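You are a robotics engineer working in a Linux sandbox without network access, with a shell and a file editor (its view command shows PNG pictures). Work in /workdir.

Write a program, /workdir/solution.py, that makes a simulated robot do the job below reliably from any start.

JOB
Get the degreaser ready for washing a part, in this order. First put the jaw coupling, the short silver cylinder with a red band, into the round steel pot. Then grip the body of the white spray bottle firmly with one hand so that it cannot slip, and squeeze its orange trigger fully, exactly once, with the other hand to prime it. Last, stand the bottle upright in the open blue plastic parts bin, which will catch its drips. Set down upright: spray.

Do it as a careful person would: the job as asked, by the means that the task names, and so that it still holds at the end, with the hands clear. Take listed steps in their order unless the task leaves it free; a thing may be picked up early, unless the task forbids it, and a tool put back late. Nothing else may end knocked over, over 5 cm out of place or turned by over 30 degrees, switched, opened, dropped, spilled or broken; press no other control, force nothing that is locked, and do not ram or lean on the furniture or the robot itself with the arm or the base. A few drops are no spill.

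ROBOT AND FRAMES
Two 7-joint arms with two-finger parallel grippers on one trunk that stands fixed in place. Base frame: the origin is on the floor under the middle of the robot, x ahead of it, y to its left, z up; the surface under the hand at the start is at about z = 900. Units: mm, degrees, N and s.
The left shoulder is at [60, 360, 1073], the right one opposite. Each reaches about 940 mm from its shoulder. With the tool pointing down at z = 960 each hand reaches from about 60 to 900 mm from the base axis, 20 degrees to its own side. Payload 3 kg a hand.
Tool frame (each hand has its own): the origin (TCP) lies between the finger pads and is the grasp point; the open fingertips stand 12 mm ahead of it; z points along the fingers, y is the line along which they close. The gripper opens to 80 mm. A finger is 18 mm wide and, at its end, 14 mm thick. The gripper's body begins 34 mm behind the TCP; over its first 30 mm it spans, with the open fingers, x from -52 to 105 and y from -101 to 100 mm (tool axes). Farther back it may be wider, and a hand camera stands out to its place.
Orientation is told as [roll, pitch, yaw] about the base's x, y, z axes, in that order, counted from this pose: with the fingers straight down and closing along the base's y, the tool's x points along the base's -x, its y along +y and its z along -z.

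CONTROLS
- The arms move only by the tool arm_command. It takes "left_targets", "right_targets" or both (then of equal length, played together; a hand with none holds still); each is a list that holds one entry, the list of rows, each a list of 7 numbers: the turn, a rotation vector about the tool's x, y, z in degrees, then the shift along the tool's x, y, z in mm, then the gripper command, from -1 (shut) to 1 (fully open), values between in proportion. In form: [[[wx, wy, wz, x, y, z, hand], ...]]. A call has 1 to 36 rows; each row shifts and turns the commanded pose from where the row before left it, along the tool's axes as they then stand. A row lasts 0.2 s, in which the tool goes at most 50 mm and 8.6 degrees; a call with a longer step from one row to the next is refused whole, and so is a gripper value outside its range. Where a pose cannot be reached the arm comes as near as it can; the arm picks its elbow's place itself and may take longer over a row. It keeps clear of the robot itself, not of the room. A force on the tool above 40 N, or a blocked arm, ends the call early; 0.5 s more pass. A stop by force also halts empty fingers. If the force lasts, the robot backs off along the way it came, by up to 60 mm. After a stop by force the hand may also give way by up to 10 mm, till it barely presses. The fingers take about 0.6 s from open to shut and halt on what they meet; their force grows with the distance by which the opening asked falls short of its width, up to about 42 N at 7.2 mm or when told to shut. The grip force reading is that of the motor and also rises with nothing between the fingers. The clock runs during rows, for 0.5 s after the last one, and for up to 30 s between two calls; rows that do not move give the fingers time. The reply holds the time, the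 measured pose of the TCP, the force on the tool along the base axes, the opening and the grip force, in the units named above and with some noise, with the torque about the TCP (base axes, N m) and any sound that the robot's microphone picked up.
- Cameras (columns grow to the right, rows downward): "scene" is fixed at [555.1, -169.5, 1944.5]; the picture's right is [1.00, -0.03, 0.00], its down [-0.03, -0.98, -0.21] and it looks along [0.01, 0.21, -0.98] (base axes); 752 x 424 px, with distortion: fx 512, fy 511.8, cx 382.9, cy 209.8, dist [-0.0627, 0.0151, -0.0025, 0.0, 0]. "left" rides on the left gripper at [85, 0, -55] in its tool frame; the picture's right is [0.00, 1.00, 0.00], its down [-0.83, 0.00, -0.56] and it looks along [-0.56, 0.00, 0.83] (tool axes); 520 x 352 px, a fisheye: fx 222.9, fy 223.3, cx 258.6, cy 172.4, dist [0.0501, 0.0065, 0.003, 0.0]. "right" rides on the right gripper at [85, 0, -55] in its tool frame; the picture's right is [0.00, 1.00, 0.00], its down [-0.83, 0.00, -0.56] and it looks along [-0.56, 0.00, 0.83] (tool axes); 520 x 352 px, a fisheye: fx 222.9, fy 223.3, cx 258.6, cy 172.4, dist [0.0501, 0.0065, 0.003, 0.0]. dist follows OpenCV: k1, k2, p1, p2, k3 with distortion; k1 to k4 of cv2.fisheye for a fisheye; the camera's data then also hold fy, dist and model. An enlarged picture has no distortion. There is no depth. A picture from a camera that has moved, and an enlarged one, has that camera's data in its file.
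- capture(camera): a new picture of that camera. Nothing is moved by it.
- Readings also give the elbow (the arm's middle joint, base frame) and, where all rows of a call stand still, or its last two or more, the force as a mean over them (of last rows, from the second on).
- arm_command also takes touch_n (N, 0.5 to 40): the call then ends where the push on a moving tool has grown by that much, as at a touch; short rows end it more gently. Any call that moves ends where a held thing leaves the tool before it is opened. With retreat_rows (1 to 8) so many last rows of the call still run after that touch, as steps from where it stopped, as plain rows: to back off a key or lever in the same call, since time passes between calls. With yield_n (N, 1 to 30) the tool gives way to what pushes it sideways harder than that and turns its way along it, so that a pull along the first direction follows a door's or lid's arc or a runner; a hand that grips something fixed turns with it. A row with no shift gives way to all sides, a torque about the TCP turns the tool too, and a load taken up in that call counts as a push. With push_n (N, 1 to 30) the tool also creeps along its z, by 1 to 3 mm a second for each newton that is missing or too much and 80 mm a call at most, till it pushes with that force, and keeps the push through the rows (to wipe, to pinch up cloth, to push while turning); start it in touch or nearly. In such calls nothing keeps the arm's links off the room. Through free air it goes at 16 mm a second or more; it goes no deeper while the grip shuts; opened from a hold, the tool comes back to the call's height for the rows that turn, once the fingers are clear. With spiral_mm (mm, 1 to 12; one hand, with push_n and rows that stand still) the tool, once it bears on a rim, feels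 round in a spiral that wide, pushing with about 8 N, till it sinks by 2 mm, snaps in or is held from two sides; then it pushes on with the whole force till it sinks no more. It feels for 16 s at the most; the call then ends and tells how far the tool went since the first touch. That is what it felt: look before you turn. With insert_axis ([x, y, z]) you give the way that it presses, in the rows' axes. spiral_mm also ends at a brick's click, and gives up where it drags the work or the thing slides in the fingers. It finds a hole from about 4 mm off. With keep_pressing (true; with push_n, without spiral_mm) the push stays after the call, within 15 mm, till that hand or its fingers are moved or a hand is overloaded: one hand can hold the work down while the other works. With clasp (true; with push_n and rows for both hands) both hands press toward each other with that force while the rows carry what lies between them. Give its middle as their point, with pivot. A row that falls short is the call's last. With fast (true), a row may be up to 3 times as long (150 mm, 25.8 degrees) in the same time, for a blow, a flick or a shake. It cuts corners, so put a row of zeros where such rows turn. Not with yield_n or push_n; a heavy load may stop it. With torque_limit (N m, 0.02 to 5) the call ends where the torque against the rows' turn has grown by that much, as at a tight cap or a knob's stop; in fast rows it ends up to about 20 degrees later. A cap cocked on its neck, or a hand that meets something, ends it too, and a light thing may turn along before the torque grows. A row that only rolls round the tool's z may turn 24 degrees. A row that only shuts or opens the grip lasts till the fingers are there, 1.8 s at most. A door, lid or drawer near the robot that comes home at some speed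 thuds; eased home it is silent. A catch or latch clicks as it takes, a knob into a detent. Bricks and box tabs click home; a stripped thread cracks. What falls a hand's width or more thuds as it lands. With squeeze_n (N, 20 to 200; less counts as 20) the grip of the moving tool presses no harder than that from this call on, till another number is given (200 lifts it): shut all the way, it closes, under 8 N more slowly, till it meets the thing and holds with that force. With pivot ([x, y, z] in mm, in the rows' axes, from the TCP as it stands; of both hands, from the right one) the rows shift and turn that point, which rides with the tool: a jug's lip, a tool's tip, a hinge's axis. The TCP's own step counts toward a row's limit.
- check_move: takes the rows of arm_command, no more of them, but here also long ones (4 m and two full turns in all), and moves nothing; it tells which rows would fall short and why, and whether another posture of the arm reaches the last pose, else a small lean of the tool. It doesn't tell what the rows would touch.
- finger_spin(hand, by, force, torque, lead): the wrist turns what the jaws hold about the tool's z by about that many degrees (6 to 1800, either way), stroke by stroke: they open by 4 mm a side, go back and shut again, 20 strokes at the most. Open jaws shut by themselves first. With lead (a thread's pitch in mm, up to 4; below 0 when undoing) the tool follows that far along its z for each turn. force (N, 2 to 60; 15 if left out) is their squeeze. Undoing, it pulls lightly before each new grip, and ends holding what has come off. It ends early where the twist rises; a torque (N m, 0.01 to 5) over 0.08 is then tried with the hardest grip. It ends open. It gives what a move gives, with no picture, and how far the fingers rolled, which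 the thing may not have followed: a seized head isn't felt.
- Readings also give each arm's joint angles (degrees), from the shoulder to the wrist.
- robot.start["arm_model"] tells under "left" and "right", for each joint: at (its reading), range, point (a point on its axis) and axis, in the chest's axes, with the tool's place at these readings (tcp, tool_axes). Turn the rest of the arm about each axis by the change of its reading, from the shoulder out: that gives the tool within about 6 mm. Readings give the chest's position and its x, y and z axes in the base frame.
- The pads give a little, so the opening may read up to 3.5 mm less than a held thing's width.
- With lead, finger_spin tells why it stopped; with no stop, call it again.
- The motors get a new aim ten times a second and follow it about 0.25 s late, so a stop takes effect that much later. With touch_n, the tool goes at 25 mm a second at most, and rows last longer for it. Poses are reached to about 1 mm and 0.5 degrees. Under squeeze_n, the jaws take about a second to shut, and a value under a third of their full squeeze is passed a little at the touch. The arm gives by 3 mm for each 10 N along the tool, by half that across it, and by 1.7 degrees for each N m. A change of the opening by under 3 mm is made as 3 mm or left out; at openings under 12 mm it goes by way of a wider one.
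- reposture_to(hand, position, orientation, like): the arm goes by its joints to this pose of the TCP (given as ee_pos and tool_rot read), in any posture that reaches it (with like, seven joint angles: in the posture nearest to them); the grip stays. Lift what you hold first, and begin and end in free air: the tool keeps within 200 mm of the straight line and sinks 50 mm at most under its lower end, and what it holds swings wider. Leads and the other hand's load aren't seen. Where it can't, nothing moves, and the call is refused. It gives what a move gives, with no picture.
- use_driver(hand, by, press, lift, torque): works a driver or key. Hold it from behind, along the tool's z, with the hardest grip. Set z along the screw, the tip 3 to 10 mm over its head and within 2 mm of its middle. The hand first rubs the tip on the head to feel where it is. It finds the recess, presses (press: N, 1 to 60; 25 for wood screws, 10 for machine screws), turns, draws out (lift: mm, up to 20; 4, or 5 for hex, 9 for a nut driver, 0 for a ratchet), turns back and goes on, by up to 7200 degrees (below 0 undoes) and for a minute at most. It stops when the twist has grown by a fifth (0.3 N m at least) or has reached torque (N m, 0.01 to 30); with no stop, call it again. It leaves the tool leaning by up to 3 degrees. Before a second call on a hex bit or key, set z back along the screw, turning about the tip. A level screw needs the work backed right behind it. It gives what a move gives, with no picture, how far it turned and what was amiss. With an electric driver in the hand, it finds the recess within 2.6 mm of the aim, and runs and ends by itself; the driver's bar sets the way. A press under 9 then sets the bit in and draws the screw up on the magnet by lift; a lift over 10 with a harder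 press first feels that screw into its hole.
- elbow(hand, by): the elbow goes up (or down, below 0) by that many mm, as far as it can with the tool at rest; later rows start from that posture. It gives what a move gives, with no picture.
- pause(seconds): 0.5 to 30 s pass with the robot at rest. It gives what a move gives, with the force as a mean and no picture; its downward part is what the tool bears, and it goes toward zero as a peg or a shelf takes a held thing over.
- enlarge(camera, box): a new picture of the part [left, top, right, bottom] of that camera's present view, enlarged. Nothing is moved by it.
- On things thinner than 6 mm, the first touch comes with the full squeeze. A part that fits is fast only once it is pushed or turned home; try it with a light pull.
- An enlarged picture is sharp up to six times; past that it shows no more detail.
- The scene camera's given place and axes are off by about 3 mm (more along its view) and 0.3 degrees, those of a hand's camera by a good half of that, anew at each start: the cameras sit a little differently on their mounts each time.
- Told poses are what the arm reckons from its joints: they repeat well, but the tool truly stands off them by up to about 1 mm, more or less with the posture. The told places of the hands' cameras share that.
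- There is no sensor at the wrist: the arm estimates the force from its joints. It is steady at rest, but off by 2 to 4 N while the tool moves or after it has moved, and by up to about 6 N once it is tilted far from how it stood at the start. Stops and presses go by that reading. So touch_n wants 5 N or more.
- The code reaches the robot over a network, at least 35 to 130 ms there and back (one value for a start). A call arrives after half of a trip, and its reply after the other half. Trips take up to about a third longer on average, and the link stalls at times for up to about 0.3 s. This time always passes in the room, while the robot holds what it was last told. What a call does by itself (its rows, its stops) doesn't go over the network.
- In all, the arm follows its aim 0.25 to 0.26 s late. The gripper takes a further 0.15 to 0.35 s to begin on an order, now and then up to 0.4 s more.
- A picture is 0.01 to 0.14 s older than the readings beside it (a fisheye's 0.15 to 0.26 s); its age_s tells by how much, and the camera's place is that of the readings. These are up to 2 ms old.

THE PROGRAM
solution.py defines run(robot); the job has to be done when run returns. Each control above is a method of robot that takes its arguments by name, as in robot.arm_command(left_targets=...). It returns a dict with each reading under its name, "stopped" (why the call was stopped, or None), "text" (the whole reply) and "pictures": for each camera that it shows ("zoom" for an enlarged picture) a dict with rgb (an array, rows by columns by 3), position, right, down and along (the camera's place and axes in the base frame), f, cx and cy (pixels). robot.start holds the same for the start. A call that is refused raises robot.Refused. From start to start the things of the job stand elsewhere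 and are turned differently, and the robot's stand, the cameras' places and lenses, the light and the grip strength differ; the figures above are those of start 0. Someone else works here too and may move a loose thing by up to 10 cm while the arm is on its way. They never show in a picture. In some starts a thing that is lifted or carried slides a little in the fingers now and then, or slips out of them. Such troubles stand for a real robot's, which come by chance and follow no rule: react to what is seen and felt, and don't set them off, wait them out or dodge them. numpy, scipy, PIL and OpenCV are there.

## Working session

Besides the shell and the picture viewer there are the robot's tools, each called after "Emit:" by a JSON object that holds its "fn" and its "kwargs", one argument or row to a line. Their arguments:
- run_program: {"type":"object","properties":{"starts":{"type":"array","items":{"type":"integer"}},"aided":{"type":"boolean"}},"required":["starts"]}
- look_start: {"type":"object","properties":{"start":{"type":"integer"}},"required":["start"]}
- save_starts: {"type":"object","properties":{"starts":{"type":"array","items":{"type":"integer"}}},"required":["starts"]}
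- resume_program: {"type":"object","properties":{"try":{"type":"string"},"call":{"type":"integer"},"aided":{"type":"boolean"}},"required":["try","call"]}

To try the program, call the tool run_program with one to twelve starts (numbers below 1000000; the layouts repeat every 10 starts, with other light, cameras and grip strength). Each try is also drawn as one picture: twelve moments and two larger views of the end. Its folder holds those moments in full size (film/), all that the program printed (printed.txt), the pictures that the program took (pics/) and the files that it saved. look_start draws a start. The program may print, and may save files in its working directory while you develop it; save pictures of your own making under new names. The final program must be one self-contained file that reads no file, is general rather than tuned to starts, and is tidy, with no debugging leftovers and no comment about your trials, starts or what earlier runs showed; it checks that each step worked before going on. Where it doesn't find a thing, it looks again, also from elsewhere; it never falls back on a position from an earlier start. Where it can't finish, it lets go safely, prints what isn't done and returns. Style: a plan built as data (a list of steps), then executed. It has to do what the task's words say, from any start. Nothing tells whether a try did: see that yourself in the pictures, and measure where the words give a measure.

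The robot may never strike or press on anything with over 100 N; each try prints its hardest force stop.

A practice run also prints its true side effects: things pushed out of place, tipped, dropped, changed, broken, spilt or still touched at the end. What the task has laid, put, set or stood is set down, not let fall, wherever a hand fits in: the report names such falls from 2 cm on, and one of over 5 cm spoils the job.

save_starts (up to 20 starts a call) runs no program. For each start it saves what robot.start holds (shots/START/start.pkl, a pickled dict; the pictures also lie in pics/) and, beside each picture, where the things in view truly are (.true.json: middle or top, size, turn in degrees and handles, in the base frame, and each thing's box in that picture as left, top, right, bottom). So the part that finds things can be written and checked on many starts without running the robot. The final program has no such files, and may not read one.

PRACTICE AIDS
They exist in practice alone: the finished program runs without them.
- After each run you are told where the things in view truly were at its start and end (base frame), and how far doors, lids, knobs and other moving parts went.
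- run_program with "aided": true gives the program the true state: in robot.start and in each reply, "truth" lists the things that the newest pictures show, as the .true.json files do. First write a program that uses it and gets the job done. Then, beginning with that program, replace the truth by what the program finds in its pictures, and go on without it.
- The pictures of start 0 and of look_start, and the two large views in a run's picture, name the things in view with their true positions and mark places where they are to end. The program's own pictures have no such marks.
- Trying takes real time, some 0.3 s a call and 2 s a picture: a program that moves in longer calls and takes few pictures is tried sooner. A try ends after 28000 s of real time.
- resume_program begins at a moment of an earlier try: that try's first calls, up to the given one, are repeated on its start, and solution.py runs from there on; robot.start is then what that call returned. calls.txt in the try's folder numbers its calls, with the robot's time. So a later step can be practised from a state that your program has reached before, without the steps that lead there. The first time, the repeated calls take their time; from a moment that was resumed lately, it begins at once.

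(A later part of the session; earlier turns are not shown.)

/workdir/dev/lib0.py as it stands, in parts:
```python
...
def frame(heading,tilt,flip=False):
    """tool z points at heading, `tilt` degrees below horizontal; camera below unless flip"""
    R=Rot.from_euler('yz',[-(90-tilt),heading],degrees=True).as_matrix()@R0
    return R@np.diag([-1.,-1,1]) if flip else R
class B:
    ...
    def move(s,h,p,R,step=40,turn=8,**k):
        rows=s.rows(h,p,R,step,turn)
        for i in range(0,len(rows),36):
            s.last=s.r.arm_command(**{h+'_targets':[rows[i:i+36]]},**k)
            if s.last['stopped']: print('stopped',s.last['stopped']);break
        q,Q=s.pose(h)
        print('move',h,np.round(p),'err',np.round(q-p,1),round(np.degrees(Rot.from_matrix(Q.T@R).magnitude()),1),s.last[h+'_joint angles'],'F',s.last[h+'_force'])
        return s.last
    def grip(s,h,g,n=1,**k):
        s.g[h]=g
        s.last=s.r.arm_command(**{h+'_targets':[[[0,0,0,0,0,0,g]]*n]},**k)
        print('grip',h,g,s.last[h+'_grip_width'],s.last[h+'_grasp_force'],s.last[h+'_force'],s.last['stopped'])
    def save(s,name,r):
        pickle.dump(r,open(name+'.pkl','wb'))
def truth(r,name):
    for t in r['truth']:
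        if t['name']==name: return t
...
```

Emit:
{"fn": "run_program", "kwargs": {
  "starts": [9],
  "aided": true
}}

```text
start 9: the program ran to its end; ended at 111 s after 92 calls; force stops 0; side effects: none; picture: runs/006_start9/film.png
truly, at the start (base frame, mm): jaw coupling middle [770.0, -253.0, 928.0], turned -48.0 degrees; oil pot middle [469.0, 163.0, 940.0], turned 77.0 degrees; degreaser spray middle [706.0, -118.0, 1035.0], turned -170.0 degrees; degreaser spray trigger middle [743.0, -111.0, 1125.0], turned to -0.0 degrees (shut 0.0, open 20.0); blue parts bin top [675.0, 209.0, 904.0], turned -15.0 degrees; belt pulley middle [600.0, -253.0, 915.0], turned -93.0 degrees; blue parts bin middle [675.0, 209.0, 945.0], turned -15.0 degrees; sponge middle [370.0, -270.0, 916.0]; housing blank middle [350.0, 170.0, 915.0], turned -93.0 degrees; hand file middle [750.0, -550.0, 911.0], turned -93.0 degrees; housing blank middle [350.0, -70.0, 915.0], turned -79.0 degrees; housing blank middle [350.0, 50.0, 915.0], turned -86.0 degrees
truly, at the end (base frame, mm): jaw coupling middle [773.0, -254.0, 928.0], turned -18.0 degrees; oil pot middle [468.0, 63.0, 940.0], turned 72.0 degrees; degreaser spray middle [678.0, 211.0, 1039.0], turned -155.0 degrees; degreaser spray trigger middle [711.0, 226.0, 1129.0], turned to -0.0 degrees (shut 0.0, open 20.0); blue parts bin top [675.0, 209.0, 904.0], turned -15.0 degrees; blue parts bin middle [675.0, 209.0, 945.0], turned -15.0 degrees; housing blank middle [350.0, 170.0, 915.0], turned -93.0 degrees; sponge middle [370.0, -270.0, 916.0]; belt pulley middle [600.0, -253.0, 915.0], turned -93.0 degrees; bow shackle middle [470.0, -556.0, 910.0], turned -86.0 degrees; housing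 blank middle [350.0, 50.0, 915.0], turned -86.0 degrees; bow shackle middle [350.0, -556.0, 910.0], turned -93.0 degrees; housing blank middle [350.0, -70.0, 915.0], turned -79.0 degrees
truly, parts that move: degreaser spray trigger turns from 0 (shut) to 20 (open) degrees: -0 at the start, -0 to 20 on the way, -0 at the end
5.3] [0.3, -75.1, -60.2]
[-1.7, 0.3, -8.1] [0.14, 0.02, 0.05]
move left [ 673.  211. 1206.] err [0.5 0.2 0.6] 0.4 [34.3, -6.6, -23.8, 122.7, 100.5, 33.2, -115.6] F [-1.2, 0.0, -8.0]
   T over bin degreaser spray {'centre': [678.0, 210.0, 1150.0], 'yaw': -155.0, 'tilt': 0, 'foot_top_z': [1015.0, 1286.0]}
   T over bin degreaser spray trigger {'centre': [711.0, 225.0, 1241.0], 'now': -0.0}
move left [ 673.  211. 1110.] err [ 0.2  0.5 -0.1] 0.3 [32.7, 0.7, -24.3, 126.8, 115.0, 39.4, -131.5] F [-1.2, 0.6, -6.9]
stopped stopped in row 8 (left hand): the force on the tool changed by as much as was asked; the commanded pose now lies on the row's line, as far along as the tool got
move left [ 673.  211. 1085.] err [-0.1  0.4 10.4] 0.3 [32.3, 1.9, -24.3, 127.4, 116.8, 40.7, -133.6] F [-1.3, 0.8, -4.6]
   T down degreaser spray {'centre': [677.0, 210.0, 1039.0], 'yaw': -155.0, 'tilt': 0, 'foot_top_z': [904.0, 1174.0]}
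   T down degreaser spray trigger {'centre': [710.0, 226.0, 1130.0], 'now': -0.0}
time_s: 106.9
left_ee_pos: [672.9, 211.4, 1095.2]
left_tool_rot: [-0.7, -75.0, -44.1]
left_force: [-1.3, 0.8, -4.6]
left_wrist_torque: [0.21, 0.2, 0.05]
left_grip_width: 30.2
left_grasp_force: 42.6
left_joint angles: [32.3, 1.9, -24.3, 127.4, 116.8, 40.7, -133.6]
left_elbow: [150.9, 343.0, 1386.1]
right_ee_pos: [449.1, -350.0, 1249.8]
right_tool_rot: [0.0, -30.1, -0.2]
right_force: [0.2, 0.8, -2.5]
right_wrist_torque: [-0.2, -0.16, -0.09]
right_grip_width: 80.0
right_grasp_force: 0.2
right_joint angles: [15.7, -49.2, -9.9, 144.3, -13.7, 55.0, 12.3]
right_elbow: [-115.0, -424.1, 1340.9]
left joints allow a turn about the tool's z of: [70.0, -250.0]
chest position: [0.2, -0.1, 1072.8]
chest axes: [[1.0, 0.0, -0.0002], [0.0, 1.0, 0.0], [0.0002, 0.0, 1.0]]
stopped in row 8 (left hand): the force on the tool changed by as much as was asked; the commanded pose now lies on the row's line, as far along as the tool got
grip left 0.0 40.1 0.0 [-1.7, 0.8, 0.2] None
   T opened degreaser spray {'centre': [678.0, 211.0, 1039.0], 'yaw': -155.0, 'tilt': 0, 'foot_top_z': [904.0, 1174.0]}
   T opened degreaser spray trigger {'centre': [711.0, 226.0, 1129.0], 'now': -0.0}
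move left [ 618.  265. 1116.] err [-0.7  0.1  0. ] 0.1 [29.2, -11.1, -25.9, 138.0, 108.2, 39.9, -132.0] F [-0.9, -1.0, -0.4]
   T end degreaser spray {'centre': [678.0, 211.0, 1039.0], 'yaw': -155.0, 'tilt': 0, 'foot_top_z': [904.0, 1174.0]}
   T end degreaser spray trigger {'centre': [711.0, 226.0, 1129.0], 'now': -0.0}
```

```bash
cd /workdir; grep -v -E '^(left_|right_|chest|time_s|left joints|right joints)' runs/006_start9/printed.txt | cut -c1-250
```

```text
move left [ 400  480 1300] err [-1.2 -0.1 -0.2] 0.2 [-2.8, -33.7, -11.0, 116.6, -6.0, 96.4, -12.7] F [-0.9, 0.5, 0.4]
move right [ 630 -300 1300] err [-0.1 -0.1  0.1] 0.2 [4.7, 5.6, 1.4, 77.6, -0.1, 96.6, 6.1] F [0.3, 3.4, -2.2]
move right [ 630 -300 1060] err [-1.4 -0.4  0.2] 0.1 [5.0, 4.8, 1.1, 114.2, -0.1, 61.1, 26.2] F [0.5, 0.7, 1.1]
move right [ 770. -253. 1060.] err [-0.2  0.8 -0.5] 0.3 [7.3, 32.5, 1.9, 73.8, -1.2, 74.0, 29.3] F [-0.5, -1.1, -2.9]
move right [ 770. -253.  959.] err [0.2 0.8 0.1] 0.1 [7.3, 36.5, 1.7, 82.2, -1.2, 61.4, 29.3] F [1.7, 2.0, 0.2]
   T at coupling jaw coupling {'centre': [770.0, -253.0, 928.0], 'yaw': -48.0, 'tilt': 0, 'foot_top_z': [900.0, 956.0]}
grip right -1 50.9 43.1 [1.4, -0.4, -1.2] None
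stopped stopped in row 2 (right hand): the held thing left the tool; the commanded pose is now the measured one
move right [ 770. -253. 1060.] err [  0.5   0.5 -65. ] 0.4 [7.2, 34.4, 1.8, 80.3, -1.0, 65.2, 28.8] F [-0.5, 0.3, -0.5]
0.4 0.2
[1.0, -1.1, -1.3]
   T lifted jaw coupling {'centre': [773.0, -254.0, 928.0], 'yaw': -18.0, 'tilt': 0, 'foot_top_z': [900.0, 956.0]}
move right [ 470 -300 1060] err [-0.9 -0.4 -0.3] 0.3 [5.8, -22.7, 2.5, 144.1, 1.0, 58.3, 7.6] F [0.5, 2.5, -0.8]
move right [ 469.  163. 1060.] err [1.  0.5 1. ] 0.2 [29.6, 23.2, 26.7, 91.0, -10.8, 68.4, 58.6] F [-0.3, -0.3, 0.3]
   T over pot jaw coupling {'centre': [773.0, -254.0, 928.0], 'yaw': -18.0, 'tilt': 0, 'foot_top_z': [900.0, 956.0]}
   T over pot oil pot {'centre': [469.0, 163.0, 940.0], 'yaw': 77.0, 'tilt': 0, 'foot_top_z': [900.0, 980.0]}
move right [ 469.  163. 1060.] err [-0.2 -0.5 -0.3] 0.4 [29.3, 22.8, 26.8, 91.9, -10.6, 67.8, 58.4] F [1.4, 0.5, -2.5]
move right [469. 163. 995.] err [-0.6 -0.1 -0.4] 0.6 [30.3, 26.3, 25.5, 96.4, -13.0, 60.6, 59.5] F [0.9, 1.6, 0.5]
move right [469. 163. 955.] err [-0.3 -0.3  1. ] 0.2 [30.8, 28.8, 24.5, 98.6, -14.2, 55.6, 60.6] F [0.6, 0.3, 0.3]
   T down jaw coupling {'centre': [773.0, -254.0, 928.0], 'yaw': -18.0, 'tilt': 0, 'foot_top_z': [900.0, 956.0]}
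   T down oil pot {'centre': [468.0, 78.0, 940.0], 'yaw': 78.0, 'tilt': 0, 'foot_top_z': [900.0, 980.0]}
grip right 0.375 54.9 0.1 [-0.6, 1.7, 0.4] None
   T open jaw coupling {'centre': [773.0, -254.0, 928.0], 'yaw': -18.0, 'tilt': 0, 'foot_top_z': [900.0, 956.0]}
   T open oil pot {'centre': [468.0, 63.0, 940.0], 'yaw': 72.0, 'tilt': 0, 'foot_top_z': [900.0, 980.0]}
move right [ 469.  163. 1080.] err [-1.1  0.1 -0.2] 0.2 [30.5, 22.0, 26.0, 89.7, -10.2, 70.7, 58.2] F [-0.8, 1.4, -1.9]
   T up jaw coupling {'centre': [773.0, -254.0, 928.0], 'yaw': -18.0, 'tilt': 0, 'foot_top_z': [900.0, 956.0]}
   T up oil pot {'centre': [468.0, 63.0, 940.0], 'yaw': 72.0, 'tilt': 0, 'foot_top_z': [900.0, 980.0]}
grip right 1 79.9 0.0 [-0.7, 1.6, 0.3] None
move right [ 573. -141. 1205.] err [-0.5  0.4  0. ] 0.5 [14.7, -19.6, 8.0, 136.3, -18.7, 20.6, 28.2] F [0.3, 1.8, -4.3]
move right [ 590. -138. 1045.] err [0.8 0.4 0.5] 0.4 [-74.9, -37.7, 88.9, 146.6, -28.3, -32.6, 59.5] F [0.5, 0.0, -1.7]
move right [ 675. -123.  995.] err [-0.2 -0.8  0. ] 0.0 [-102.1, -40.9, 114.4, 130.9, -20.5, -32.9, 53.6] F [-0.1, 0.9, -2.6]
   T at body degreaser spray {'centre': [706.0, -118.0, 1035.0], 'yaw': -170.0, 'tilt': 0, 'foot_top_z': [900.0, 1170.0]}
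   T at body degreaser spray trigger {'centre': [743.0, -111.0, 1125.0], 'now': -0.0}
grip right -1 54.5 43.4 [1.2, 0.7, -2.5] None
   T gripped degreaser spray {'centre': [707.0, -118.0, 1035.0], 'yaw': -170.0, 'tilt': 0, 'foot_top_z': [900.0, 1170.0]}
   T gripped degreaser spray trigger {'centre': [743.0, -111.0, 1125.0], 'now': -0.0}
move left [ 699.  101. 1217.] err [-0.1  0.2 -0.3] 0.2 [33.1, 12.6, -27.1, 100.7, 86.7, 71.4, -108.4] F [-2.2, 0.7, 0.3]
move left [ 704.  -27. 1130.] err [ 0.8 -0.1 -0.7] 0.2 [39.6, 24.0, -21.6, 96.4, 97.6, 61.1, -114.4] F [-1.3, -0.2, 0.6]
move left [ 719. -113. 1106.] err [-0.7 -0.2  0.7] 0.3 [41.6, 34.1, -17.6, 84.0, 100.8, 54.9, -112.3] F [-1.4, -0.1, 0.7]
   T at trigger degreaser spray {'centre': [706.0, -118.0, 1035.0], 'yaw': -170.0, 'tilt': 0, 'foot_top_z': [900.0, 1170.0]}
   T at trigger degreaser spray trigger {'centre': [742.0, -112.0, 1125.0], 'now': -0.0}
69 69.0 0.1 [-1.1, -0.4, 0.5] [-2.1, -0.5, -2.4] [717.9, -113.4, 1107.0] 
   T sq degreaser spray {'centre': [706.0, -118.0, 1035.0], 'yaw': -170.0, 'tilt': 0, 'foot_top_z': [900.0, 1170.0]}
   T sq degreaser spray trigger {'centre': [742.0, -112.0, 1125.0], 'now': -0.0}
66 66.0 0.1 [-1.1, -0.4, 0.5] [-2.8, -1.3, -2.4] [717.9, -113.4, 1107.0] 
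   T sq degreaser spray {'centre': [706.0, -118.0, 1035.0], 'yaw': -170.0, 'tilt': 0, 'foot_top_z': [900.0, 1170.0]}
   T sq degreaser spray trigger {'centre': [742.0, -112.0, 1125.0], 'now': -0.0}
63 63.2 1.1 [1.9, -0.2, 0.9] [-3.5, -0.3, -3.4] [717.2, -113.4, 1107.0] 
   T sq degreaser spray {'centre': [706.0, -118.0, 1035.0], 'yaw': -170.0, 'tilt': 0, 'foot_top_z': [900.0, 1170.0]}
   T sq degreaser spray trigger {'centre': [742.0, -112.0, 1125.0], 'now': -0.0}
60 58.3 11.8 [0.0, 0.2, -1.2] [-2.0, -1.8, -4.1] [715.6, -113.9, 1106.3] d in row 4 (left hand): the held thing left the tool; the commanded pose is now the measured one
   T sq degreaser spray {'centre': [706.0, -119.0, 1035.0], 'yaw': -170.0, 'tilt': 0, 'foot_top_z': [900.0, 1170.0]}
   T sq degreaser spray trigger {'centre': [739.0, -113.0, 1125.0], 'now': 7.5}
57 59.7 9.5 [-0.1, -0.2, 0.3] [-0.6, -0.5, -3.8] [714.4, -113.7, 1106.7] 
heard: click
stopped in row 4 (left hand): the held thing left the tool; the commanded pose is now the measured one
   T sq degreaser spray {'centre': [705.0, -119.0, 1035.0], 'yaw': -170.0, 'tilt': 1, 'foot_top_z': [900.0, 1171.0]}
   T sq degreaser spray trigger {'centre': [738.0, -113.0, 1126.0], 'now': 4.2}
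54 53.2 14.8 [-1.1, 0.0, -2.1] [1.9, 0.1, -2.0] [712.3, -114.1, 1106.0] 
heard: click
stopped in row 4 (left hand): the held thing left the tool; the commanded pose is now the measured one
   T sq degreaser spray {'centre': [706.0, -119.0, 1035.0], 'yaw': -170.0, 'tilt': 0, 'foot_top_z': [900.0, 1170.0]}
   T sq degreaser spray trigger {'centre': [735.0, -113.0, 1125.0], 'now': 15.8}
51 50.9 16.9 [-1.7, 0.7, -0.5] [3.0, -1.2, -3.5] [711.6, -114.6, 1105.8] 
stopped in row 4 (left hand): the held thing left the tool; the commanded pose is now the measured one
   T sq degreaser spray {'centre': [706.0, -119.0, 1035.0], 'yaw': -170.0, 'tilt': 0, 'foot_top_z': [900.0, 1170.0]}
   T sq degreaser spray trigger {'centre': [734.0, -114.0, 1125.0], 'now': 19.6}
48 50.6 21.2 [-0.5, 0.2, 0.2] [2.4, 0.0, -4.1] [712.0, -114.3, 1105.6] 
   T sq degreaser spray {'centre': [706.0, -119.0, 1035.0], 'yaw': -170.0, 'tilt': 0, 'foot_top_z': [900.0, 1170.0]}
   T sq degreaser spray trigger {'centre': [734.0, -113.0, 1125.0], 'now': 20.0}
45 50.2 41.3 [-0.6, 0.2, 0.0] [1.4, -0.1, -4.4] [711.4, -114.6, 1105.6] 
   T sq degreaser spray {'centre': [706.0, -119.0, 1035.0], 'yaw': -170.0, 'tilt': 0, 'foot_top_z': [900.0, 1170.0]}
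   T sq degreaser spray trigger {'centre': [734.0, -114.0, 1125.0], 'now': 20.0}
0 50.2 41.7 [-0.6, 0.3, 0.0] [1.2, -0.1, -4.4] [711.4, -114.6, 1105.6] 
   T sq degreaser spray {'centre': [706.0, -119.0, 1035.0], 'yaw': -170.0, 'tilt': 0, 'foot_top_z': [900.0, 1170.0]}
   T sq degreaser spray trigger {'centre': [734.0, -114.0, 1125.0], 'now': 20.0}
   T released degreaser spray {'centre': [706.0, -119.0, 1035.0], 'yaw': -170.0, 'tilt': 1, 'foot_top_z': [900.0, 1171.0]}
   T released degreaser spray trigger {'centre': [741.0, -112.0, 1126.0], 'now': -0.0}
move left [ 705.  -37. 1127.] err [-0.6  0.2  0.5] 0.3 [37.9, 24.4, -18.6, 95.5, 97.2, 59.3, -114.5] F [0.4, -0.7, -0.2]
grip right 1 80.0 0.1 [1.8, 1.4, -2.6] None
move right [ 573. -141. 1055.] err [-0.1 -0.6 -0.4] 0.1 [-66.2, -29.1, 85.2, 151.4, -15.8, -29.4, 43.0] F [1.8, -0.3, -3.1]
move right [ 450 -350 1250] err [-1.1  0.1 -0.2] 0.2 [15.8, -49.2, -10.1, 144.2, -13.7, 55.0, 12.2] F [1.4, 1.4, -3.3]
   T free degreaser spray {'centre': [707.0, -119.0, 1035.0], 'yaw': -170.0, 'tilt': 0, 'foot_top_z': [900.0, 1170.0]}
   T free degreaser spray trigger {'centre': [743.0, -112.0, 1125.0], 'now': -0.0}
grip left 0.44999999999999996 58.0 0.2 [-1.1, 0.6, -0.2] None
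move left [ 664.  -50. 1104.] err [ 0.  -0.1 -0.2] 0.5 [45.3, 16.7, -14.9, 107.4, 120.3, 34.6, -128.9] F [-0.4, -0.3, 0.8]
move left [ 703. -117. 1084.] err [-0.2 -0.4 -0.3] 0.2 [46.2, 30.0, -13.3, 90.9, 120.4, 30.6, -124.2] F [-1.1, 1.4, 0.6]
   T at neck degreaser spray {'centre': [707.0, -119.0, 1035.0], 'yaw': -170.0, 'tilt': 0, 'foot_top_z': [900.0, 1170.0]}
   T at neck degreaser spray trigger {'centre': [743.0, -112.0, 1125.0], 'now': -0.0}
grip left 0.0 40.0 0.0 [-0.8, 1.4, 0.6] None
move left [ 703. -117. 1091.] err [ 0.  -0.1  0.2] 0.2 [46.3, 29.4, -13.3, 90.8, 119.4, 30.2, -123.1] F [-0.5, 0.7, -1.4]
grip left -1 30.2 43.1 [0.4, 1.0, -1.2] None
   T neck gripped degreaser spray {'centre': [707.0, -119.0, 1035.0], 'yaw': -170.0, 'tilt': 0, 'foot_top_z': [900.0, 1170.0]}
   T neck gripped degreaser spray trigger {'centre': [743.0, -112.0, 1125.0], 'now': -0.0}
move left [ 703. -117. 1206.] err [ 0.  -0.2 -0.1] 0.1 [49.0, 23.4, -15.7, 87.0, 102.1, 26.6, -104.0] F [-1.6, 0.4, -8.5]
   T lifted degreaser spray {'centre': [707.0, -119.0, 1149.0], 'yaw': -170.0, 'tilt': 1, 'foot_top_z': [1013.0, 1284.0]}
   T lifted degreaser spray trigger {'centre': [742.0, -113.0, 1240.0], 'now': -0.0}
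grip left -1 30.2 42.6 [-1.8, 0.6, -8.2] None
[702.6, -117.1, 1205.4] [0.3, -75.1, -60.2]
grip left -1 30.2 42.1 [-1.8, 0.5, -8.2] None
[702.6, -117.1, 1205.3] [0.3, -75.1, -60.2]
grip left -1 30.2 42.9 [-1.6, 0.4, -8.2] None
[702.6, -117.1, 1205.3] [0.3, -75.1, -60.2]
grip left -1 30.2 43.2 [-1.7, 0.4, -8.2] None
[702.6, -117.1, 1205.3] [0.3, -75.1, -60.2]
[-1.7, 0.3, -8.1] [0.14, 0.02, 0.05]
move left [ 673.  211. 1206.] err [0.5 0.2 0.6] 0.4 [34.3, -6.6, -23.8, 122.7, 100.5, 33.2, -115.6] F [-1.2, 0.0, -8.0]
   T over bin degreaser spray {'centre': [678.0, 210.0, 1150.0], 'yaw': -155.0, 'tilt': 0, 'foot_top_z': [1015.0, 1286.0]}
   T over bin degreaser spray trigger {'centre': [711.0, 225.0, 1241.0], 'now': -0.0}
move left [ 673.  211. 1110.] err [ 0.2  0.5 -0.1] 0.3 [32.7, 0.7, -24.3, 126.8, 115.0, 39.4, -131.5] F [-1.2, 0.6, -6.9]
stopped stopped in row 8 (left hand): the force on the tool changed by as much as was asked; the commanded pose now lies on the row's line, as far along as the tool got
move left [ 673.  211. 1085.] err [-0.1  0.4 10.4] 0.3 [32.3, 1.9, -24.3, 127.4, 116.8, 40.7, -133.6] F [-1.3, 0.8, -4.6]
   T down degreaser spray {'centre': [677.0, 210.0, 1039.0], 'yaw': -155.0, 'tilt': 0, 'foot_top_z': [904.0, 1174.0]}
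   T down degreaser spray trigger {'centre': [710.0, 226.0, 1130.0], 'now': -0.0}
stopped in row 8 (left hand): the force on the tool changed by as much as was asked; the commanded pose now lies on the row's line, as far along as the tool got
grip left 0.0 40.1 0.0 [-1.7, 0.8, 0.2] None
   T opened degreaser spray {'centre': [678.0, 211.0, 1039.0], 'yaw': -155.0, 'tilt': 0, 'foot_top_z': [904.0, 1174.0]}
   T opened degreaser spray trigger {'centre': [711.0, 226.0, 1129.0], 'now': -0.0}
move left [ 618.  265. 1116.] err [-0.7  0.1  0. ] 0.1 [29.2, -11.1, -25.9, 138.0, 108.2, 39.9, -132.0] F [-0.9, -1.0, -0.4]
   T end degreaser spray {'centre': [678.0, 211.0, 1039.0], 'yaw': -155.0, 'tilt': 0, 'foot_top_z': [904.0, 1174.0]}
   T end degreaser spray trigger {'centre': [711.0, 226.0, 1129.0], 'now': -0.0}
```

View /workdir/runs/006_start9/film.png

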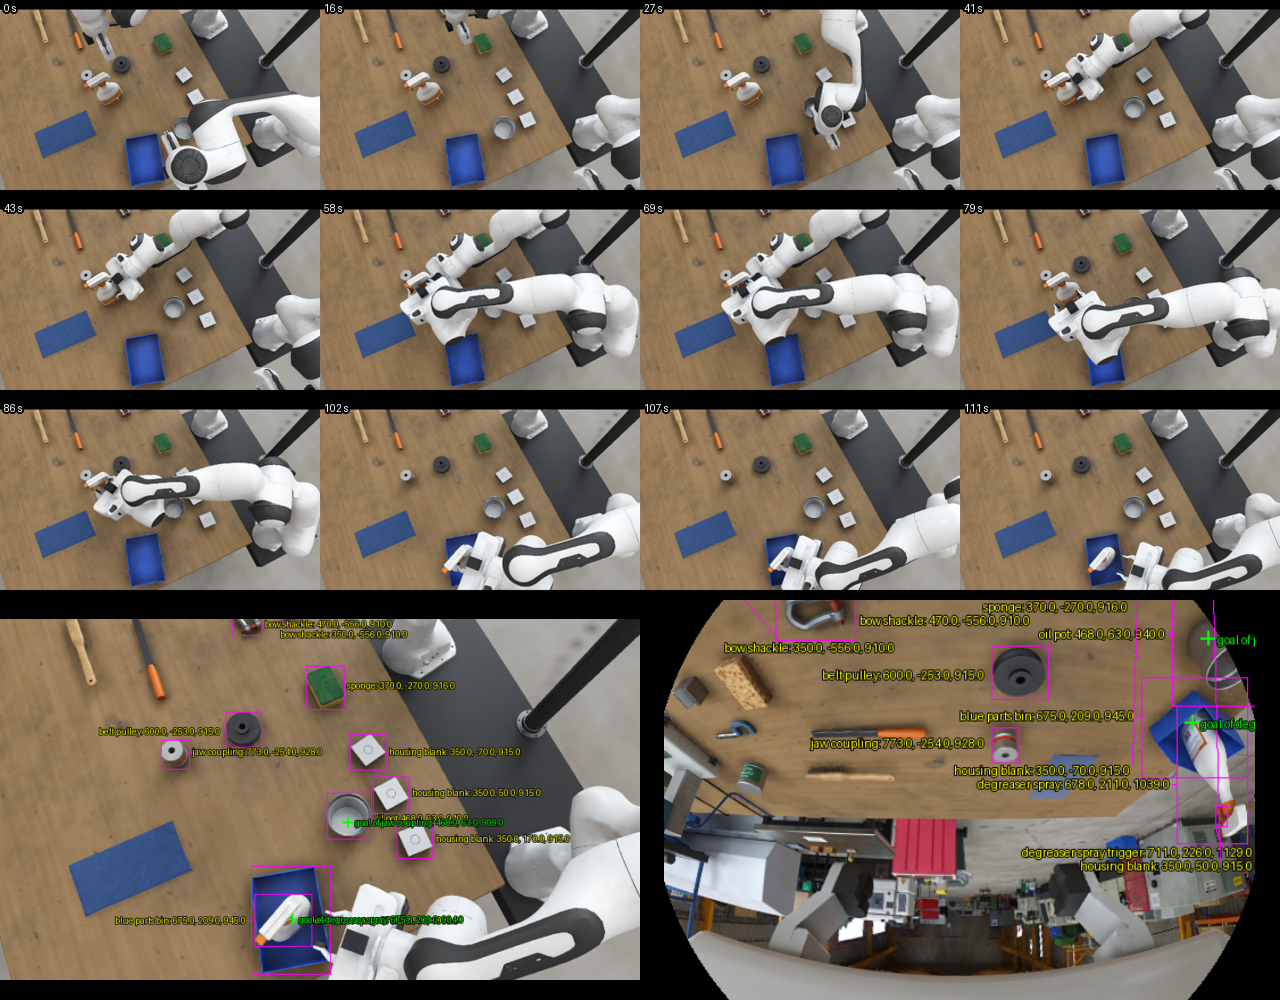

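```bash
cd /workdir; cat > dev/e5.py <<'EOF'
def run(robot):
    b=B(robot)
    def tr(tag,names,cam='right'):
        r=robot.capture(camera=cam)
        for n in names:
            t=truth(r,n); print('   T',r['time_s'],tag,n,t and {k:t[k] for k in t if k in('centre','top','yaw','tilt','now','foot_top_z')})
        return r
    c=np.array(truth(robot.start,'jaw coupling')['centre']); pot=np.array(truth(robot.start,'oil pot')['centre'])
    G=lambda w:w/40-1
    b.move('left',[400,480,1300],frame(0,90))
    b.move('right',[560,-350,1300],frame(0,90))
    b.move('right',[560,-350,1060],frame(0,90))
    for a in range(4):
        for i in range(3):
            b.move('right',[*c[:2],1060],frame(0,90))
            c2=np.array(truth(tr('above',['jaw coupling']),'jaw coupling')['centre'])
            if np.linalg.norm(c2-c)<2: break
            c=c2
        b.move('right',[*c[:2],955],frame(0,90),step=25)
        c2=np.array(truth(tr('at coupling',['jaw coupling']),'jaw coupling')['centre'])
        if np.linalg.norm(c2-c)>3:
            b.move('right',[*c[:2],1060],frame(0,90),step=25); c=c2; continue
        b.grip('right',-1)
        b.move('right',[*c[:2],1060],frame(0,90),step=20); print(b.last['right_grip_width'],b.last['right_grasp_force'])
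        tr('lifted',['jaw coupling'])
        if b.last['right_grip_width']>40: break
        print(b.last['text'].split('chest axes')[1][60:])
        b.move('right',[*c[:2],1060],frame(0,90),step=20); b.grip('right',1)
    b.move('right',[480,-250,1060],frame(0,90))
    b.move('right',[480,pot[1],1060],frame(0,90))
    for a in range(3):
        b.move('right',[*pot[:2],1060],frame(0,90))
        r=tr('over pot',['jaw coupling','oil pot']); b.save('overpot',r)
        p2=np.array(truth(r,'oil pot')['centre'])
        if np.linalg.norm(p2-pot)>2: pot=p2; continue
        b.move('right',[*pot[:2],1000],frame(0,90),step=20)
        r=tr('in rim',['jaw coupling','oil pot']); b.save('inrim',r)
        p2=np.array(truth(r,'oil pot')['centre'])
        if np.linalg.norm(p2-pot)>2: b.move('right',[*pot[:2],1060],frame(0,90)); pot=p2; continue
        break
    b.move('right',[*pot[:2],955],frame(0,90),step=2,touch_n=6); print(b.last['right_ee_pos'],b.last['right_force'])
    r=tr('down',['jaw coupling','oil pot']); b.save('down',r)
    b.grip('right',G(55),n=3); print(b.last['text'].split('chest axes')[1][60:])
    tr('open',['jaw coupling','oil pot'])
    b.move('right',[*pot[:2],1080],frame(0,90),step=15)
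    r=tr('up',['jaw coupling','oil pot']); b.save('inpot',r)
EOF
cat dev/lib0.py dev/e5.py > solution.py
```

```text
(no output)
```

Emit:
{"fn": "run_program", "kwargs": {
  "starts": [9,0,4,5,19,10],
  "aided": true
}}

```text
start 9: the program crashed; ended at 8 s after 5 calls; force stops 0; side effects: none; picture: runs/007_start9/film.png
truly, at the start (base frame, mm): jaw coupling middle [770.0, -253.0, 928.0], turned -48.0 degrees; oil pot middle [469.0, 163.0, 940.0], turned 77.0 degrees; degreaser spray middle [706.0, -118.0, 1035.0], turned -170.0 degrees; degreaser spray trigger middle [743.0, -111.0, 1125.0], turned to -0.0 degrees (shut 0.0, open 20.0); blue parts bin top [675.0, 209.0, 904.0], turned -15.0 degrees; belt pulley middle [600.0, -253.0, 915.0], turned -93.0 degrees; blue parts bin middle [675.0, 209.0, 945.0], turned -15.0 degrees; sponge middle [370.0, -270.0, 916.0]; housing blank middle [350.0, 170.0, 915.0], turned -93.0 degrees; hand file middle [750.0, -550.0, 911.0], turned -93.0 degrees; housing blank middle [350.0, -70.0, 915.0], turned -79.0 degrees; housing blank middle [350.0, 50.0, 915.0], turned -86.0 degrees
truly, at the end (base frame, mm): jaw coupling middle [770.0, -253.0, 928.0], turned -48.0 degrees; oil pot middle [469.0, 163.0, 940.0], turned 77.0 degrees; degreaser spray middle [706.0, -118.0, 1035.0], turned -170.0 degrees; degreaser spray trigger middle [743.0, -111.0, 1125.0], turned to -0.0 degrees (shut 0.0, open 20.0); blue parts bin top [675.0, 209.0, 904.0], turned -15.0 degrees; belt pulley middle [600.0, -253.0, 915.0], turned -93.0 degrees; hand file middle [750.0, -550.0, 911.0], turned -93.0 degrees; shop rag middle [970.0, -44.0, 901.0], its own corners [[839.0, 16.0, 901.0], [839.0, 13.0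, 903.0], [1099.0, 12.0, 903.0], [1100.0, 14.0, 901.0]], 52% lying open; sponge middle [370.0, -270.0, 916.0]; bow shackle middle [470.0, -556.0, 910.0], turned -86.0 degrees
truly, parts that move: degreaser spray trigger turns from 0 (shut) to 20 (open) degrees: -0 at the start, -0 to -0 on the way, -0 at the end
move left [ 400  480 1300] err [-1.2 -0.1 -0.2] 0.2 [-2.8, -33.7, -11.0, 116.6, -6.0, 96.4, -12.7] F [-0.9, 0.5, 0.4]
move right [ 560 -350 1300] err [-0.7  0.   0.1] 0.2 [2.8, -8.8, -1.6, 94.8, -0.2, 93.8, 1.3] F [2.6, 1.9, -0.6]
move right [ 560 -350 1060] err [-1.  -0.1  0. ] 0.2 [2.6, -7.4, -1.5, 128.8, -0.3, 58.7, 1.3] F [1.2, 2.2, -1.9]
move right [ 770. -253. 1060.] err [ 0.8 -1.6  1.1] 0.1 [7.2, 32.5, 1.7, 73.6, -1.0, 74.1, 9.0] F [0.3, 1.2, -2.2]
Traceback (most recent call last):
  File "solution.py", line 72, in run
    c2=np.array(truth(tr('above',['jaw coupling']),'jaw coupling')['centre'])
                      ~~^^^^^^^^^^^^^^^^^^^^^^^^^^
  File "solution.py", line 62, in tr
    t=truth(r,n); print('   T',r['time_s'],tag,n,t and {k:t[k] for k in t if k in('centre','top','yaw','tilt','now','foot_top_z')})
                               ~^^^^^^^^^^
KeyError: 'time_s'

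start 0: the program crashed; ended at 8 s after 5 calls; force stops 0; side effects: none; picture: runs/007_start0/film.png
truly, at the start (base frame, mm): jaw coupling middle [775.0, -229.0, 928.0], turned 113.0 degrees; oil pot middle [574.0, 49.0, 940.0], turned -29.0 degrees; degreaser spray middle [752.0, 116.0, 1035.0], turned 1.0 degrees; degreaser spray trigger middle [715.0, 115.0, 1125.0], turned to -0.0 degrees (shut 0.0, open 20.0); blue parts bin top [635.0, 256.0, 904.0], turned -98.0 degrees; blue parts bin middle [635.0, 256.0, 945.0], turned -98.0 degrees; belt pulley middle [591.0, -320.0, 915.0], turned -93.0 degrees; sponge middle [420.0, -220.0, 916.0]; housing blank middle [400.0, 220.0, 915.0], turned -93.0 degrees; housing blank middle [400.0, 100.0, 915.0], turned -86.0 degrees; housing blank middle [400.0, -20.0, 915.0], turned -79.0 degrees; bow shackle middle [520.0, -506.0, 910.0], turned -86.0 degrees
truly, at the end (base frame, mm): jaw coupling middle [775.0, -229.0, 928.0], turned 113.0 degrees; oil pot middle [574.0, 49.0, 940.0], turned -29.0 degrees; degreaser spray middle [752.0, 116.0, 1035.0], turned 1.0 degrees; degreaser spray trigger middle [715.0, 115.0, 1125.0], turned to -0.0 degrees (shut 0.0, open 20.0); blue parts bin top [635.0, 256.0, 904.0], turned -98.0 degrees; belt pulley middle [591.0, -320.0, 915.0], turned -93.0 degrees; hand file middle [800.0, -500.0, 911.0], turned -93.0 degrees; shop rag middle [1020.0, 6.0, 901.0], its own corners [[889.0, 66.0, 901.0], [889.0, 63.0, 903.0], [1149.0, 62.0, 903.0], [1150.0, 64.0, 901.0]], 52% lying open; sponge middle [420.0, -220.0, 916.0]
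truly, parts that move: degreaser spray trigger turns from 0 (shut) to 20 (open) degrees: -0 at the start, -0 to -0 on the way, -0 at the end
move left [ 400  480 1300] err [0.  0.5 0. ] 0.2 [-5.1, -33.3, -9.6, 116.4, -5.1, 96.4, -13.8] F [0.5, 0.5, -0.8]
move right [ 560 -350 1300] err [-0.5  0.3  1. ] 0.1 [3.7, -8.6, -2.3, 94.4, -0.2, 94.1, 1.3] F [-1.0, -0.4, 0.5]
move right [ 560 -350 1060] err [ 0.1 -0.8 -0.3] 0.0 [3.3, -7.2, -2.2, 128.7, -0.3, 58.6, 1.3] F [-1.0, -0.3, 0.0]
move right [ 775. -229. 1060.] err [ 0.7 -0.2 -0.5] 0.1 [9.2, 34.7, 1.7, 70.2, -1.0, 75.2, 10.9] F [-1.0, -1.3, -0.2]
Traceback (most recent call last):
  File "solution.py", line 72, in run
    c2=np.array(truth(tr('above',['jaw coupling']),'jaw coupling')['centre'])
                      ~~^^^^^^^^^^^^^^^^^^^^^^^^^^
  File "solution.py", line 62, in tr
    t=truth(r,n); print('   T',r['time_s'],tag,n,t and {k:t[k] for k in t if k in('centre','top','yaw','tilt','now','foot_top_z')})
                               ~^^^^^^^^^^
KeyError: 'time_s'

start 4: the program crashed; ended at 9 s after 5 calls; force stops 0; side effects: none; picture: runs/007_start4/film.png
truly, at the start (base frame, mm): jaw coupling middle [713.0, -268.0, 928.0], turned -34.0 degrees; oil pot middle [631.0, -39.0, 940.0], turned -26.0 degrees; degreaser spray middle [792.0, -142.0, 1035.0], turned -75.0 degrees; degreaser spray trigger middle [783.0, -106.0, 1125.0], turned to -0.0 degrees (shut 0.0, open 20.0); blue parts bin top [849.0, 167.0, 904.0], turned 77.0 degrees; belt pulley middle [600.0, -399.0, 915.0], turned -93.0 degrees; sponge middle [370.0, -220.0, 916.0]; bow shackle middle [470.0, -506.0, 910.0], turned -86.0 degrees; blue parts bin middle [849.0, 167.0, 945.0], turned 77.0 degrees; hand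 file middle [750.0, -500.0, 911.0], turned -93.0 degrees
truly, at the end (base frame, mm): jaw coupling middle [713.0, -268.0, 928.0], turned -34.0 degrees; oil pot middle [631.0, -39.0, 940.0], turned -26.0 degrees; degreaser spray middle [792.0, -142.0, 1035.0], turned -75.0 degrees; degreaser spray trigger middle [783.0, -106.0, 1125.0], turned to -0.0 degrees (shut 0.0, open 20.0); blue parts bin top [849.0, 167.0, 904.0], turned 77.0 degrees; belt pulley middle [600.0, -399.0, 915.0], turned -93.0 degrees; hand file middle [750.0, -500.0, 911.0], turned -93.0 degrees; bow shackle middle [470.0, -506.0, 910.0], turned -86.0 degrees; sponge middle [370.0, -220.0, 916.0]; shop rag middle [970.0, 6.0, 901.0], its own corners [[839.0, 66.0, 901.0], [839.0, 63.0, 903.0], [1099.0, 62.0, 903.0], [1100.0, 64.0, 901.0]], 52% lying open; wire brush middle [900.0, -600.0, 920.0], turned -90.0 degrees
truly, parts that move: degreaser spray trigger turns from 0 (shut) to 20 (open) degrees: -0 at the start, -0 to -0 on the way, -0 at the end
move left [ 400  480 1300] err [ 0.3 -1.  -0.7] 0.1 [1.2, -33.9, -13.4, 116.3, -7.5, 96.7, -10.9] F [0.7, 0.8, -0.2]
move right [ 560 -350 1300] err [-0.6  0.2 -0.4] 0.1 [1.6, -8.6, -0.4, 94.7, 0.0, 94.0, 1.2] F [-1.7, 0.0, 0.6]
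move right [ 560 -350 1060] err [-0.3 -0.6  0. ] 0.0 [1.5, -7.3, -0.4, 128.8, -0.1, 58.6, 1.1] F [-1.8, 0.7, 0.0]
move right [ 713. -268. 1060.] err [-0.1 -1.3  1. ] 0.0 [5.5, 20.0, 2.8, 92.9, -1.0, 67.1, 8.6] F [-1.8, -0.3, 0.1]
Traceback (most recent call last):
  File "solution.py", line 72, in run
    c2=np.array(truth(tr('above',['jaw coupling']),'jaw coupling')['centre'])
                      ~~^^^^^^^^^^^^^^^^^^^^^^^^^^
  File "solution.py", line 62, in tr
    t=truth(r,n); print('   T',r['time_s'],tag,n,t and {k:t[k] for k in t if k in('centre','top','yaw','tilt','now','foot_top_z')})
                               ~^^^^^^^^^^
KeyError: 'time_s'

start 5: the program crashed; ended at 7 s after 5 calls; force stops 0; side effects: none; picture: runs/007_start5/film.png
truly, at the start (base frame, mm): jaw coupling middle [633.0, -123.0, 928.0], turned -78.0 degrees; oil pot middle [642.0, 31.0, 940.0], turned 53.0 degrees; degreaser spray middle [758.0, -119.0, 1035.0], turned -178.0 degrees; degreaser spray trigger middle [795.0, -118.0, 1125.0], turned to -0.0 degrees (shut 0.0, open 20.0); blue parts bin top [812.0, 240.0, 904.0], turned -160.0 degrees; housing blank middle [400.0, 220.0, 915.0], turned -93.0 degrees; sponge middle [420.0, -220.0, 916.0]; housing blank middle [400.0, 100.0, 915.0], turned -86.0 degrees; belt pulley middle [650.0, -406.0, 915.0], turned -93.0 degrees; blue parts bin middle [812.0, 240.0, 945.0], turned -160.0 degrees; bow shackle middle [520.0, -506.0, 910.0], turned -86.0 degrees
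truly, at the end (base frame, mm): jaw coupling middle [633.0, -123.0, 928.0], turned -78.0 degrees; oil pot middle [642.0, 31.0, 940.0], turned 53.0 degrees; degreaser spray middle [758.0, -119.0, 1035.0], turned -178.0 degrees; degreaser spray trigger middle [795.0, -118.0, 1125.0], turned to -0.0 degrees (shut 0.0, open 20.0); blue parts bin top [812.0, 240.0, 904.0], turned -160.0 degrees; sponge middle [420.0, -220.0, 916.0]; housing blank middle [400.0, -20.0, 915.0], turned -79.0 degrees; belt pulley middle [650.0, -406.0, 915.0], turned -93.0 degrees; housing blank middle [400.0, 100.0, 915.0], turned -86.0 degrees; hand file middle [800.0, -500.0, 911.0], turned -93.0 degrees; blue parts bin middle [812.0, 240.0, 945.0], turned -160.0 degrees; bow shackle middle [520.0, -506.0, 910.0], turned -86.0 degrees; shop rag middle [1020.0, 6.0, 901.0], its own corners [[889.0, 66.0, 901.0], [889.0, 63.0, 903.0], [1149.0, 62.0, 903.0], [1150.0, 64.0, 901.0]], 52% lying open; housing blank middle [400.0, 220.0, 915.0], turned -93.0 degrees
truly, parts that move: degreaser spray trigger turns from 0 (shut) to 20 (open) degrees: -0 at the start, -0 to -0 on the way, -0 at the end
move left [ 400  480 1300] err [-0.5  0.6  0.2] 0.2 [-3.7, -33.4, -10.5, 116.4, -5.6, 96.5, -13.3] F [1.1, -1.3, -0.2]
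move right [ 560 -350 1300] err [ 0.2  0.  -0.2] 0.1 [1.7, -8.5, -0.6, 94.4, 0.1, 94.0, 1.1] F [-1.5, 2.4, -0.8]
move right [ 560 -350 1060] err [-0.3 -0.7 -0.3] 0.1 [1.6, -7.3, -0.5, 128.8, -0.1, 58.6, 1.2] F [0.0, 1.3, 0.1]
move right [ 633. -123. 1060.] err [-0.2  1.5 -0.2] 0.1 [13.1, 13.2, 10.3, 103.2, -2.6, 64.0, 24.4] F [0.4, 1.7, 0.5]
Traceback (most recent call last):
  File "solution.py", line 72, in run
    c2=np.array(truth(tr('above',['jaw coupling']),'jaw coupling')['centre'])
                      ~~^^^^^^^^^^^^^^^^^^^^^^^^^^
  File "solution.py", line 62, in tr
    t=truth(r,n); print('   T',r['time_s'],tag,n,t and {k:t[k] for k in t if k in('centre','top','yaw','tilt','now','foot_top_z')})
                               ~^^^^^^^^^^
KeyError: 'time_s'

start 19: the program crashed; ended at 8 s after 5 calls; force stops 0; side effects: none; picture: runs/007_start19/film.png
truly, at the start (base frame, mm): jaw coupling middle [770.0, -253.0, 928.0], turned -48.0 degrees; oil pot middle [469.0, 163.0, 940.0], turned 77.0 degrees; degreaser spray middle [706.0, -118.0, 1035.0], turned -170.0 degrees; degreaser spray trigger middle [743.0, -111.0, 1125.0], turned to -0.0 degrees (shut 0.0, open 20.0); blue parts bin top [675.0, 209.0, 904.0], turned -15.0 degrees; blue parts bin middle [675.0, 209.0, 945.0], turned -15.0 degrees; belt pulley middle [600.0, -253.0, 915.0], turned -93.0 degrees; housing blank middle [350.0, 170.0, 915.0], turned -93.0 degrees; sponge middle [370.0, -270.0, 916.0]; housing blank middle [350.0, 50.0, 915.0], turned -86.0 degrees; housing blank middle [350.0, -70.0, 915.0], turned -79.0 degrees
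truly, at the end (base frame, mm): jaw coupling middle [770.0, -253.0, 928.0], turned -48.0 degrees; oil pot middle [469.0, 163.0, 940.0], turned 77.0 degrees; degreaser spray middle [706.0, -118.0, 1035.0], turned -170.0 degrees; degreaser spray trigger middle [743.0, -111.0, 1125.0], turned to -0.0 degrees (shut 0.0, open 20.0); blue parts bin top [675.0, 209.0, 904.0], turned -15.0 degrees; belt pulley middle [600.0, -253.0, 915.0], turned -93.0 degrees; hand file middle [750.0, -550.0, 911.0], turned -93.0 degrees; shop rag middle [970.0, -44.0, 901.0], its own corners [[839.0, 16.0, 901.0], [839.0, 13.0, 903.0], [1099.0, 12.0, 903.0], [1100.0, 14.0, 901.0]], 52% lying open; sponge middle [370.0, -270.0, 916.0]; bow shackle middle [470.0, -556.0, 910.0], turned -86.0 degrees
truly, parts that move: degreaser spray trigger turns from 0 (shut) to 20 (open) degrees: -0 at the start, -0 to -0 on the way, -0 at the end
move left [ 400  480 1300] err [-0.6  0.6 -0.2] 0.2 [-1.6, -33.7, -11.9, 116.4, -6.4, 96.6, -12.4] F [0.1, 0.1, -1.0]
move right [ 560 -350 1300] err [-0.7 -0.1  0.3] 0.1 [2.4, -8.6, -1.2, 94.6, -0.1, 94.0, 1.1] F [-0.3, 0.3, -0.5]
move right [ 560 -350 1060] err [ 0.4  0.  -0.5] 0.1 [2.3, -7.2, -1.1, 128.7, -0.2, 58.6, 1.2] F [-0.6, 0.5, -1.5]
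move right [ 770. -253. 1060.] err [ 0.3 -1.1  0.4] 0.1 [7.0, 32.4, 2.1, 73.8, -1.1, 73.9, 9.0] F [-1.4, -0.4, 0.9]
Traceback (most recent call last):
  File "solution.py", line 72, in run
    c2=np.array(truth(tr('above',['jaw coupling']),'jaw coupling')['centre'])
                      ~~^^^^^^^^^^^^^^^^^^^^^^^^^^
  File "solution.py", line 62, in tr
    t=truth(r,n); print('   T',r['time_s'],tag,n,t and {k:t[k] for k in t if k in('centre','top','yaw','tilt','now','foot_top_z')})
                               ~^^^^^^^^^^
KeyError: 'time_s'

start 10: the program crashed; ended at 10 s after 5 calls; force stops 0; side effects: none; picture: runs/007_start10/film.png
truly, at the start (base frame, mm): jaw coupling middle [775.0, -229.0, 928.0], turned 113.0 degrees; oil pot middle [574.0, 49.0, 940.0], turned -29.0 degrees; degreaser spray middle [752.0, 116.0, 1035.0], turned 1.0 degrees; degreaser spray trigger middle [715.0, 115.0, 1125.0], turned to -0.0 degrees (shut 0.0, open 20.0); blue parts bin top [635.0, 256.0, 904.0], turned -98.0 degrees; housing blank middle [400.0, -20.0, 915.0], turned -79.0 degrees; sponge middle [420.0, -220.0, 916.0]; blue parts bin middle [635.0, 256.0, 945.0], turned -98.0 degrees; housing blank middle [400.0, 220.0, 915.0], turned -93.0 degrees; housing blank middle [400.0, 100.0, 915.0], turned -86.0 degrees; belt pulley middle [591.0, -320.0, 915.0], turned -93.0 degrees
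truly, at the end (base frame, mm): jaw coupling middle [775.0, -229.0, 928.0], turned 113.0 degrees; oil pot middle [574.0, 49.0, 940.0], turned -29.0 degrees; degreaser spray middle [752.0, 116.0, 1035.0], turned 1.0 degrees; degreaser spray trigger middle [715.0, 115.0, 1125.0], turned to -0.0 degrees (shut 0.0, open 20.0); blue parts bin top [635.0, 256.0, 904.0], turned -98.0 degrees; belt pulley middle [591.0, -320.0, 915.0], turned -93.0 degrees; hand file middle [800.0, -500.0, 911.0], turned -93.0 degrees; shop rag middle [1020.0, 6.0, 901.0], its own corners [[889.0, 66.0, 901.0], [889.0, 63.0, 903.0], [1149.0, 62.0, 903.0], [1150.0, 64.0, 901.0]], 52% lying open; sponge middle [420.0, -220.0, 916.0]; bow shackle middle [520.0, -506.0, 910.0], turned -86.0 degrees
truly, parts that move: degreaser spray trigger turns from 0 (shut) to 20 (open) degrees: -0 at the start, -0 to -0 on the way, -0 at the end
move left [ 400  480 1300] err [-0.5  0.5  0.2] 0.2 [-2.4, -33.5, -11.4, 116.3, -6.1, 96.6, -12.7] F [-0.3, -0.4, -0.9]
move right [ 560 -350 1300] err [-0.2  0.9 -0.2] 0.1 [10.3, -8.6, -8.0, 94.4, -1.3, 94.1, 2.4] F [0.7, -1.0, -0.1]
move right [ 560 -350 1060] err [ 0.3 -0.4  0. ] 0.2 [9.3, -7.4, -7.9, 128.7, -1.3, 58.6, 2.2] F [-1.2, -1.5, -0.2]
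move right [ 775. -229. 1060.] err [-0.7  1.3  1.1] 0.4 [12.7, 34.5, -3.3, 70.4, 2.1, 75.3, 9.2] F [1.9, -0.4, 0.3]
Traceback (most recent call last):
  File "solution.py", line 72, in run
    c2=np.array(truth(tr('above',['jaw coupling']),'jaw coupling')['centre'])
                      ~~^^^^^^^^^^^^^^^^^^^^^^^^^^
  File "solution.py", line 62, in tr
    t=truth(r,n); print('   T',r['time_s'],tag,n,t and {k:t[k] for k in t if k in('centre','top','yaw','tilt','now','foot_top_z')})
                               ~^^^^^^^^^^
KeyError: 'time_s'
```

```bash
cd /workdir; sed -i "s/r\['time_s'\]/b.last['time_s']/" dev/e5.py; cat > dev/quiet.py <<'EOF'

_run=run
def run(robot):
    import contextlib
    with open('log.txt','w') as f, contextlib.redirect_stdout(f): _run(robot)
EOF
cat dev/lib0.py dev/e5.py dev/quiet.py > solution.py
```

```text
(no output)
```

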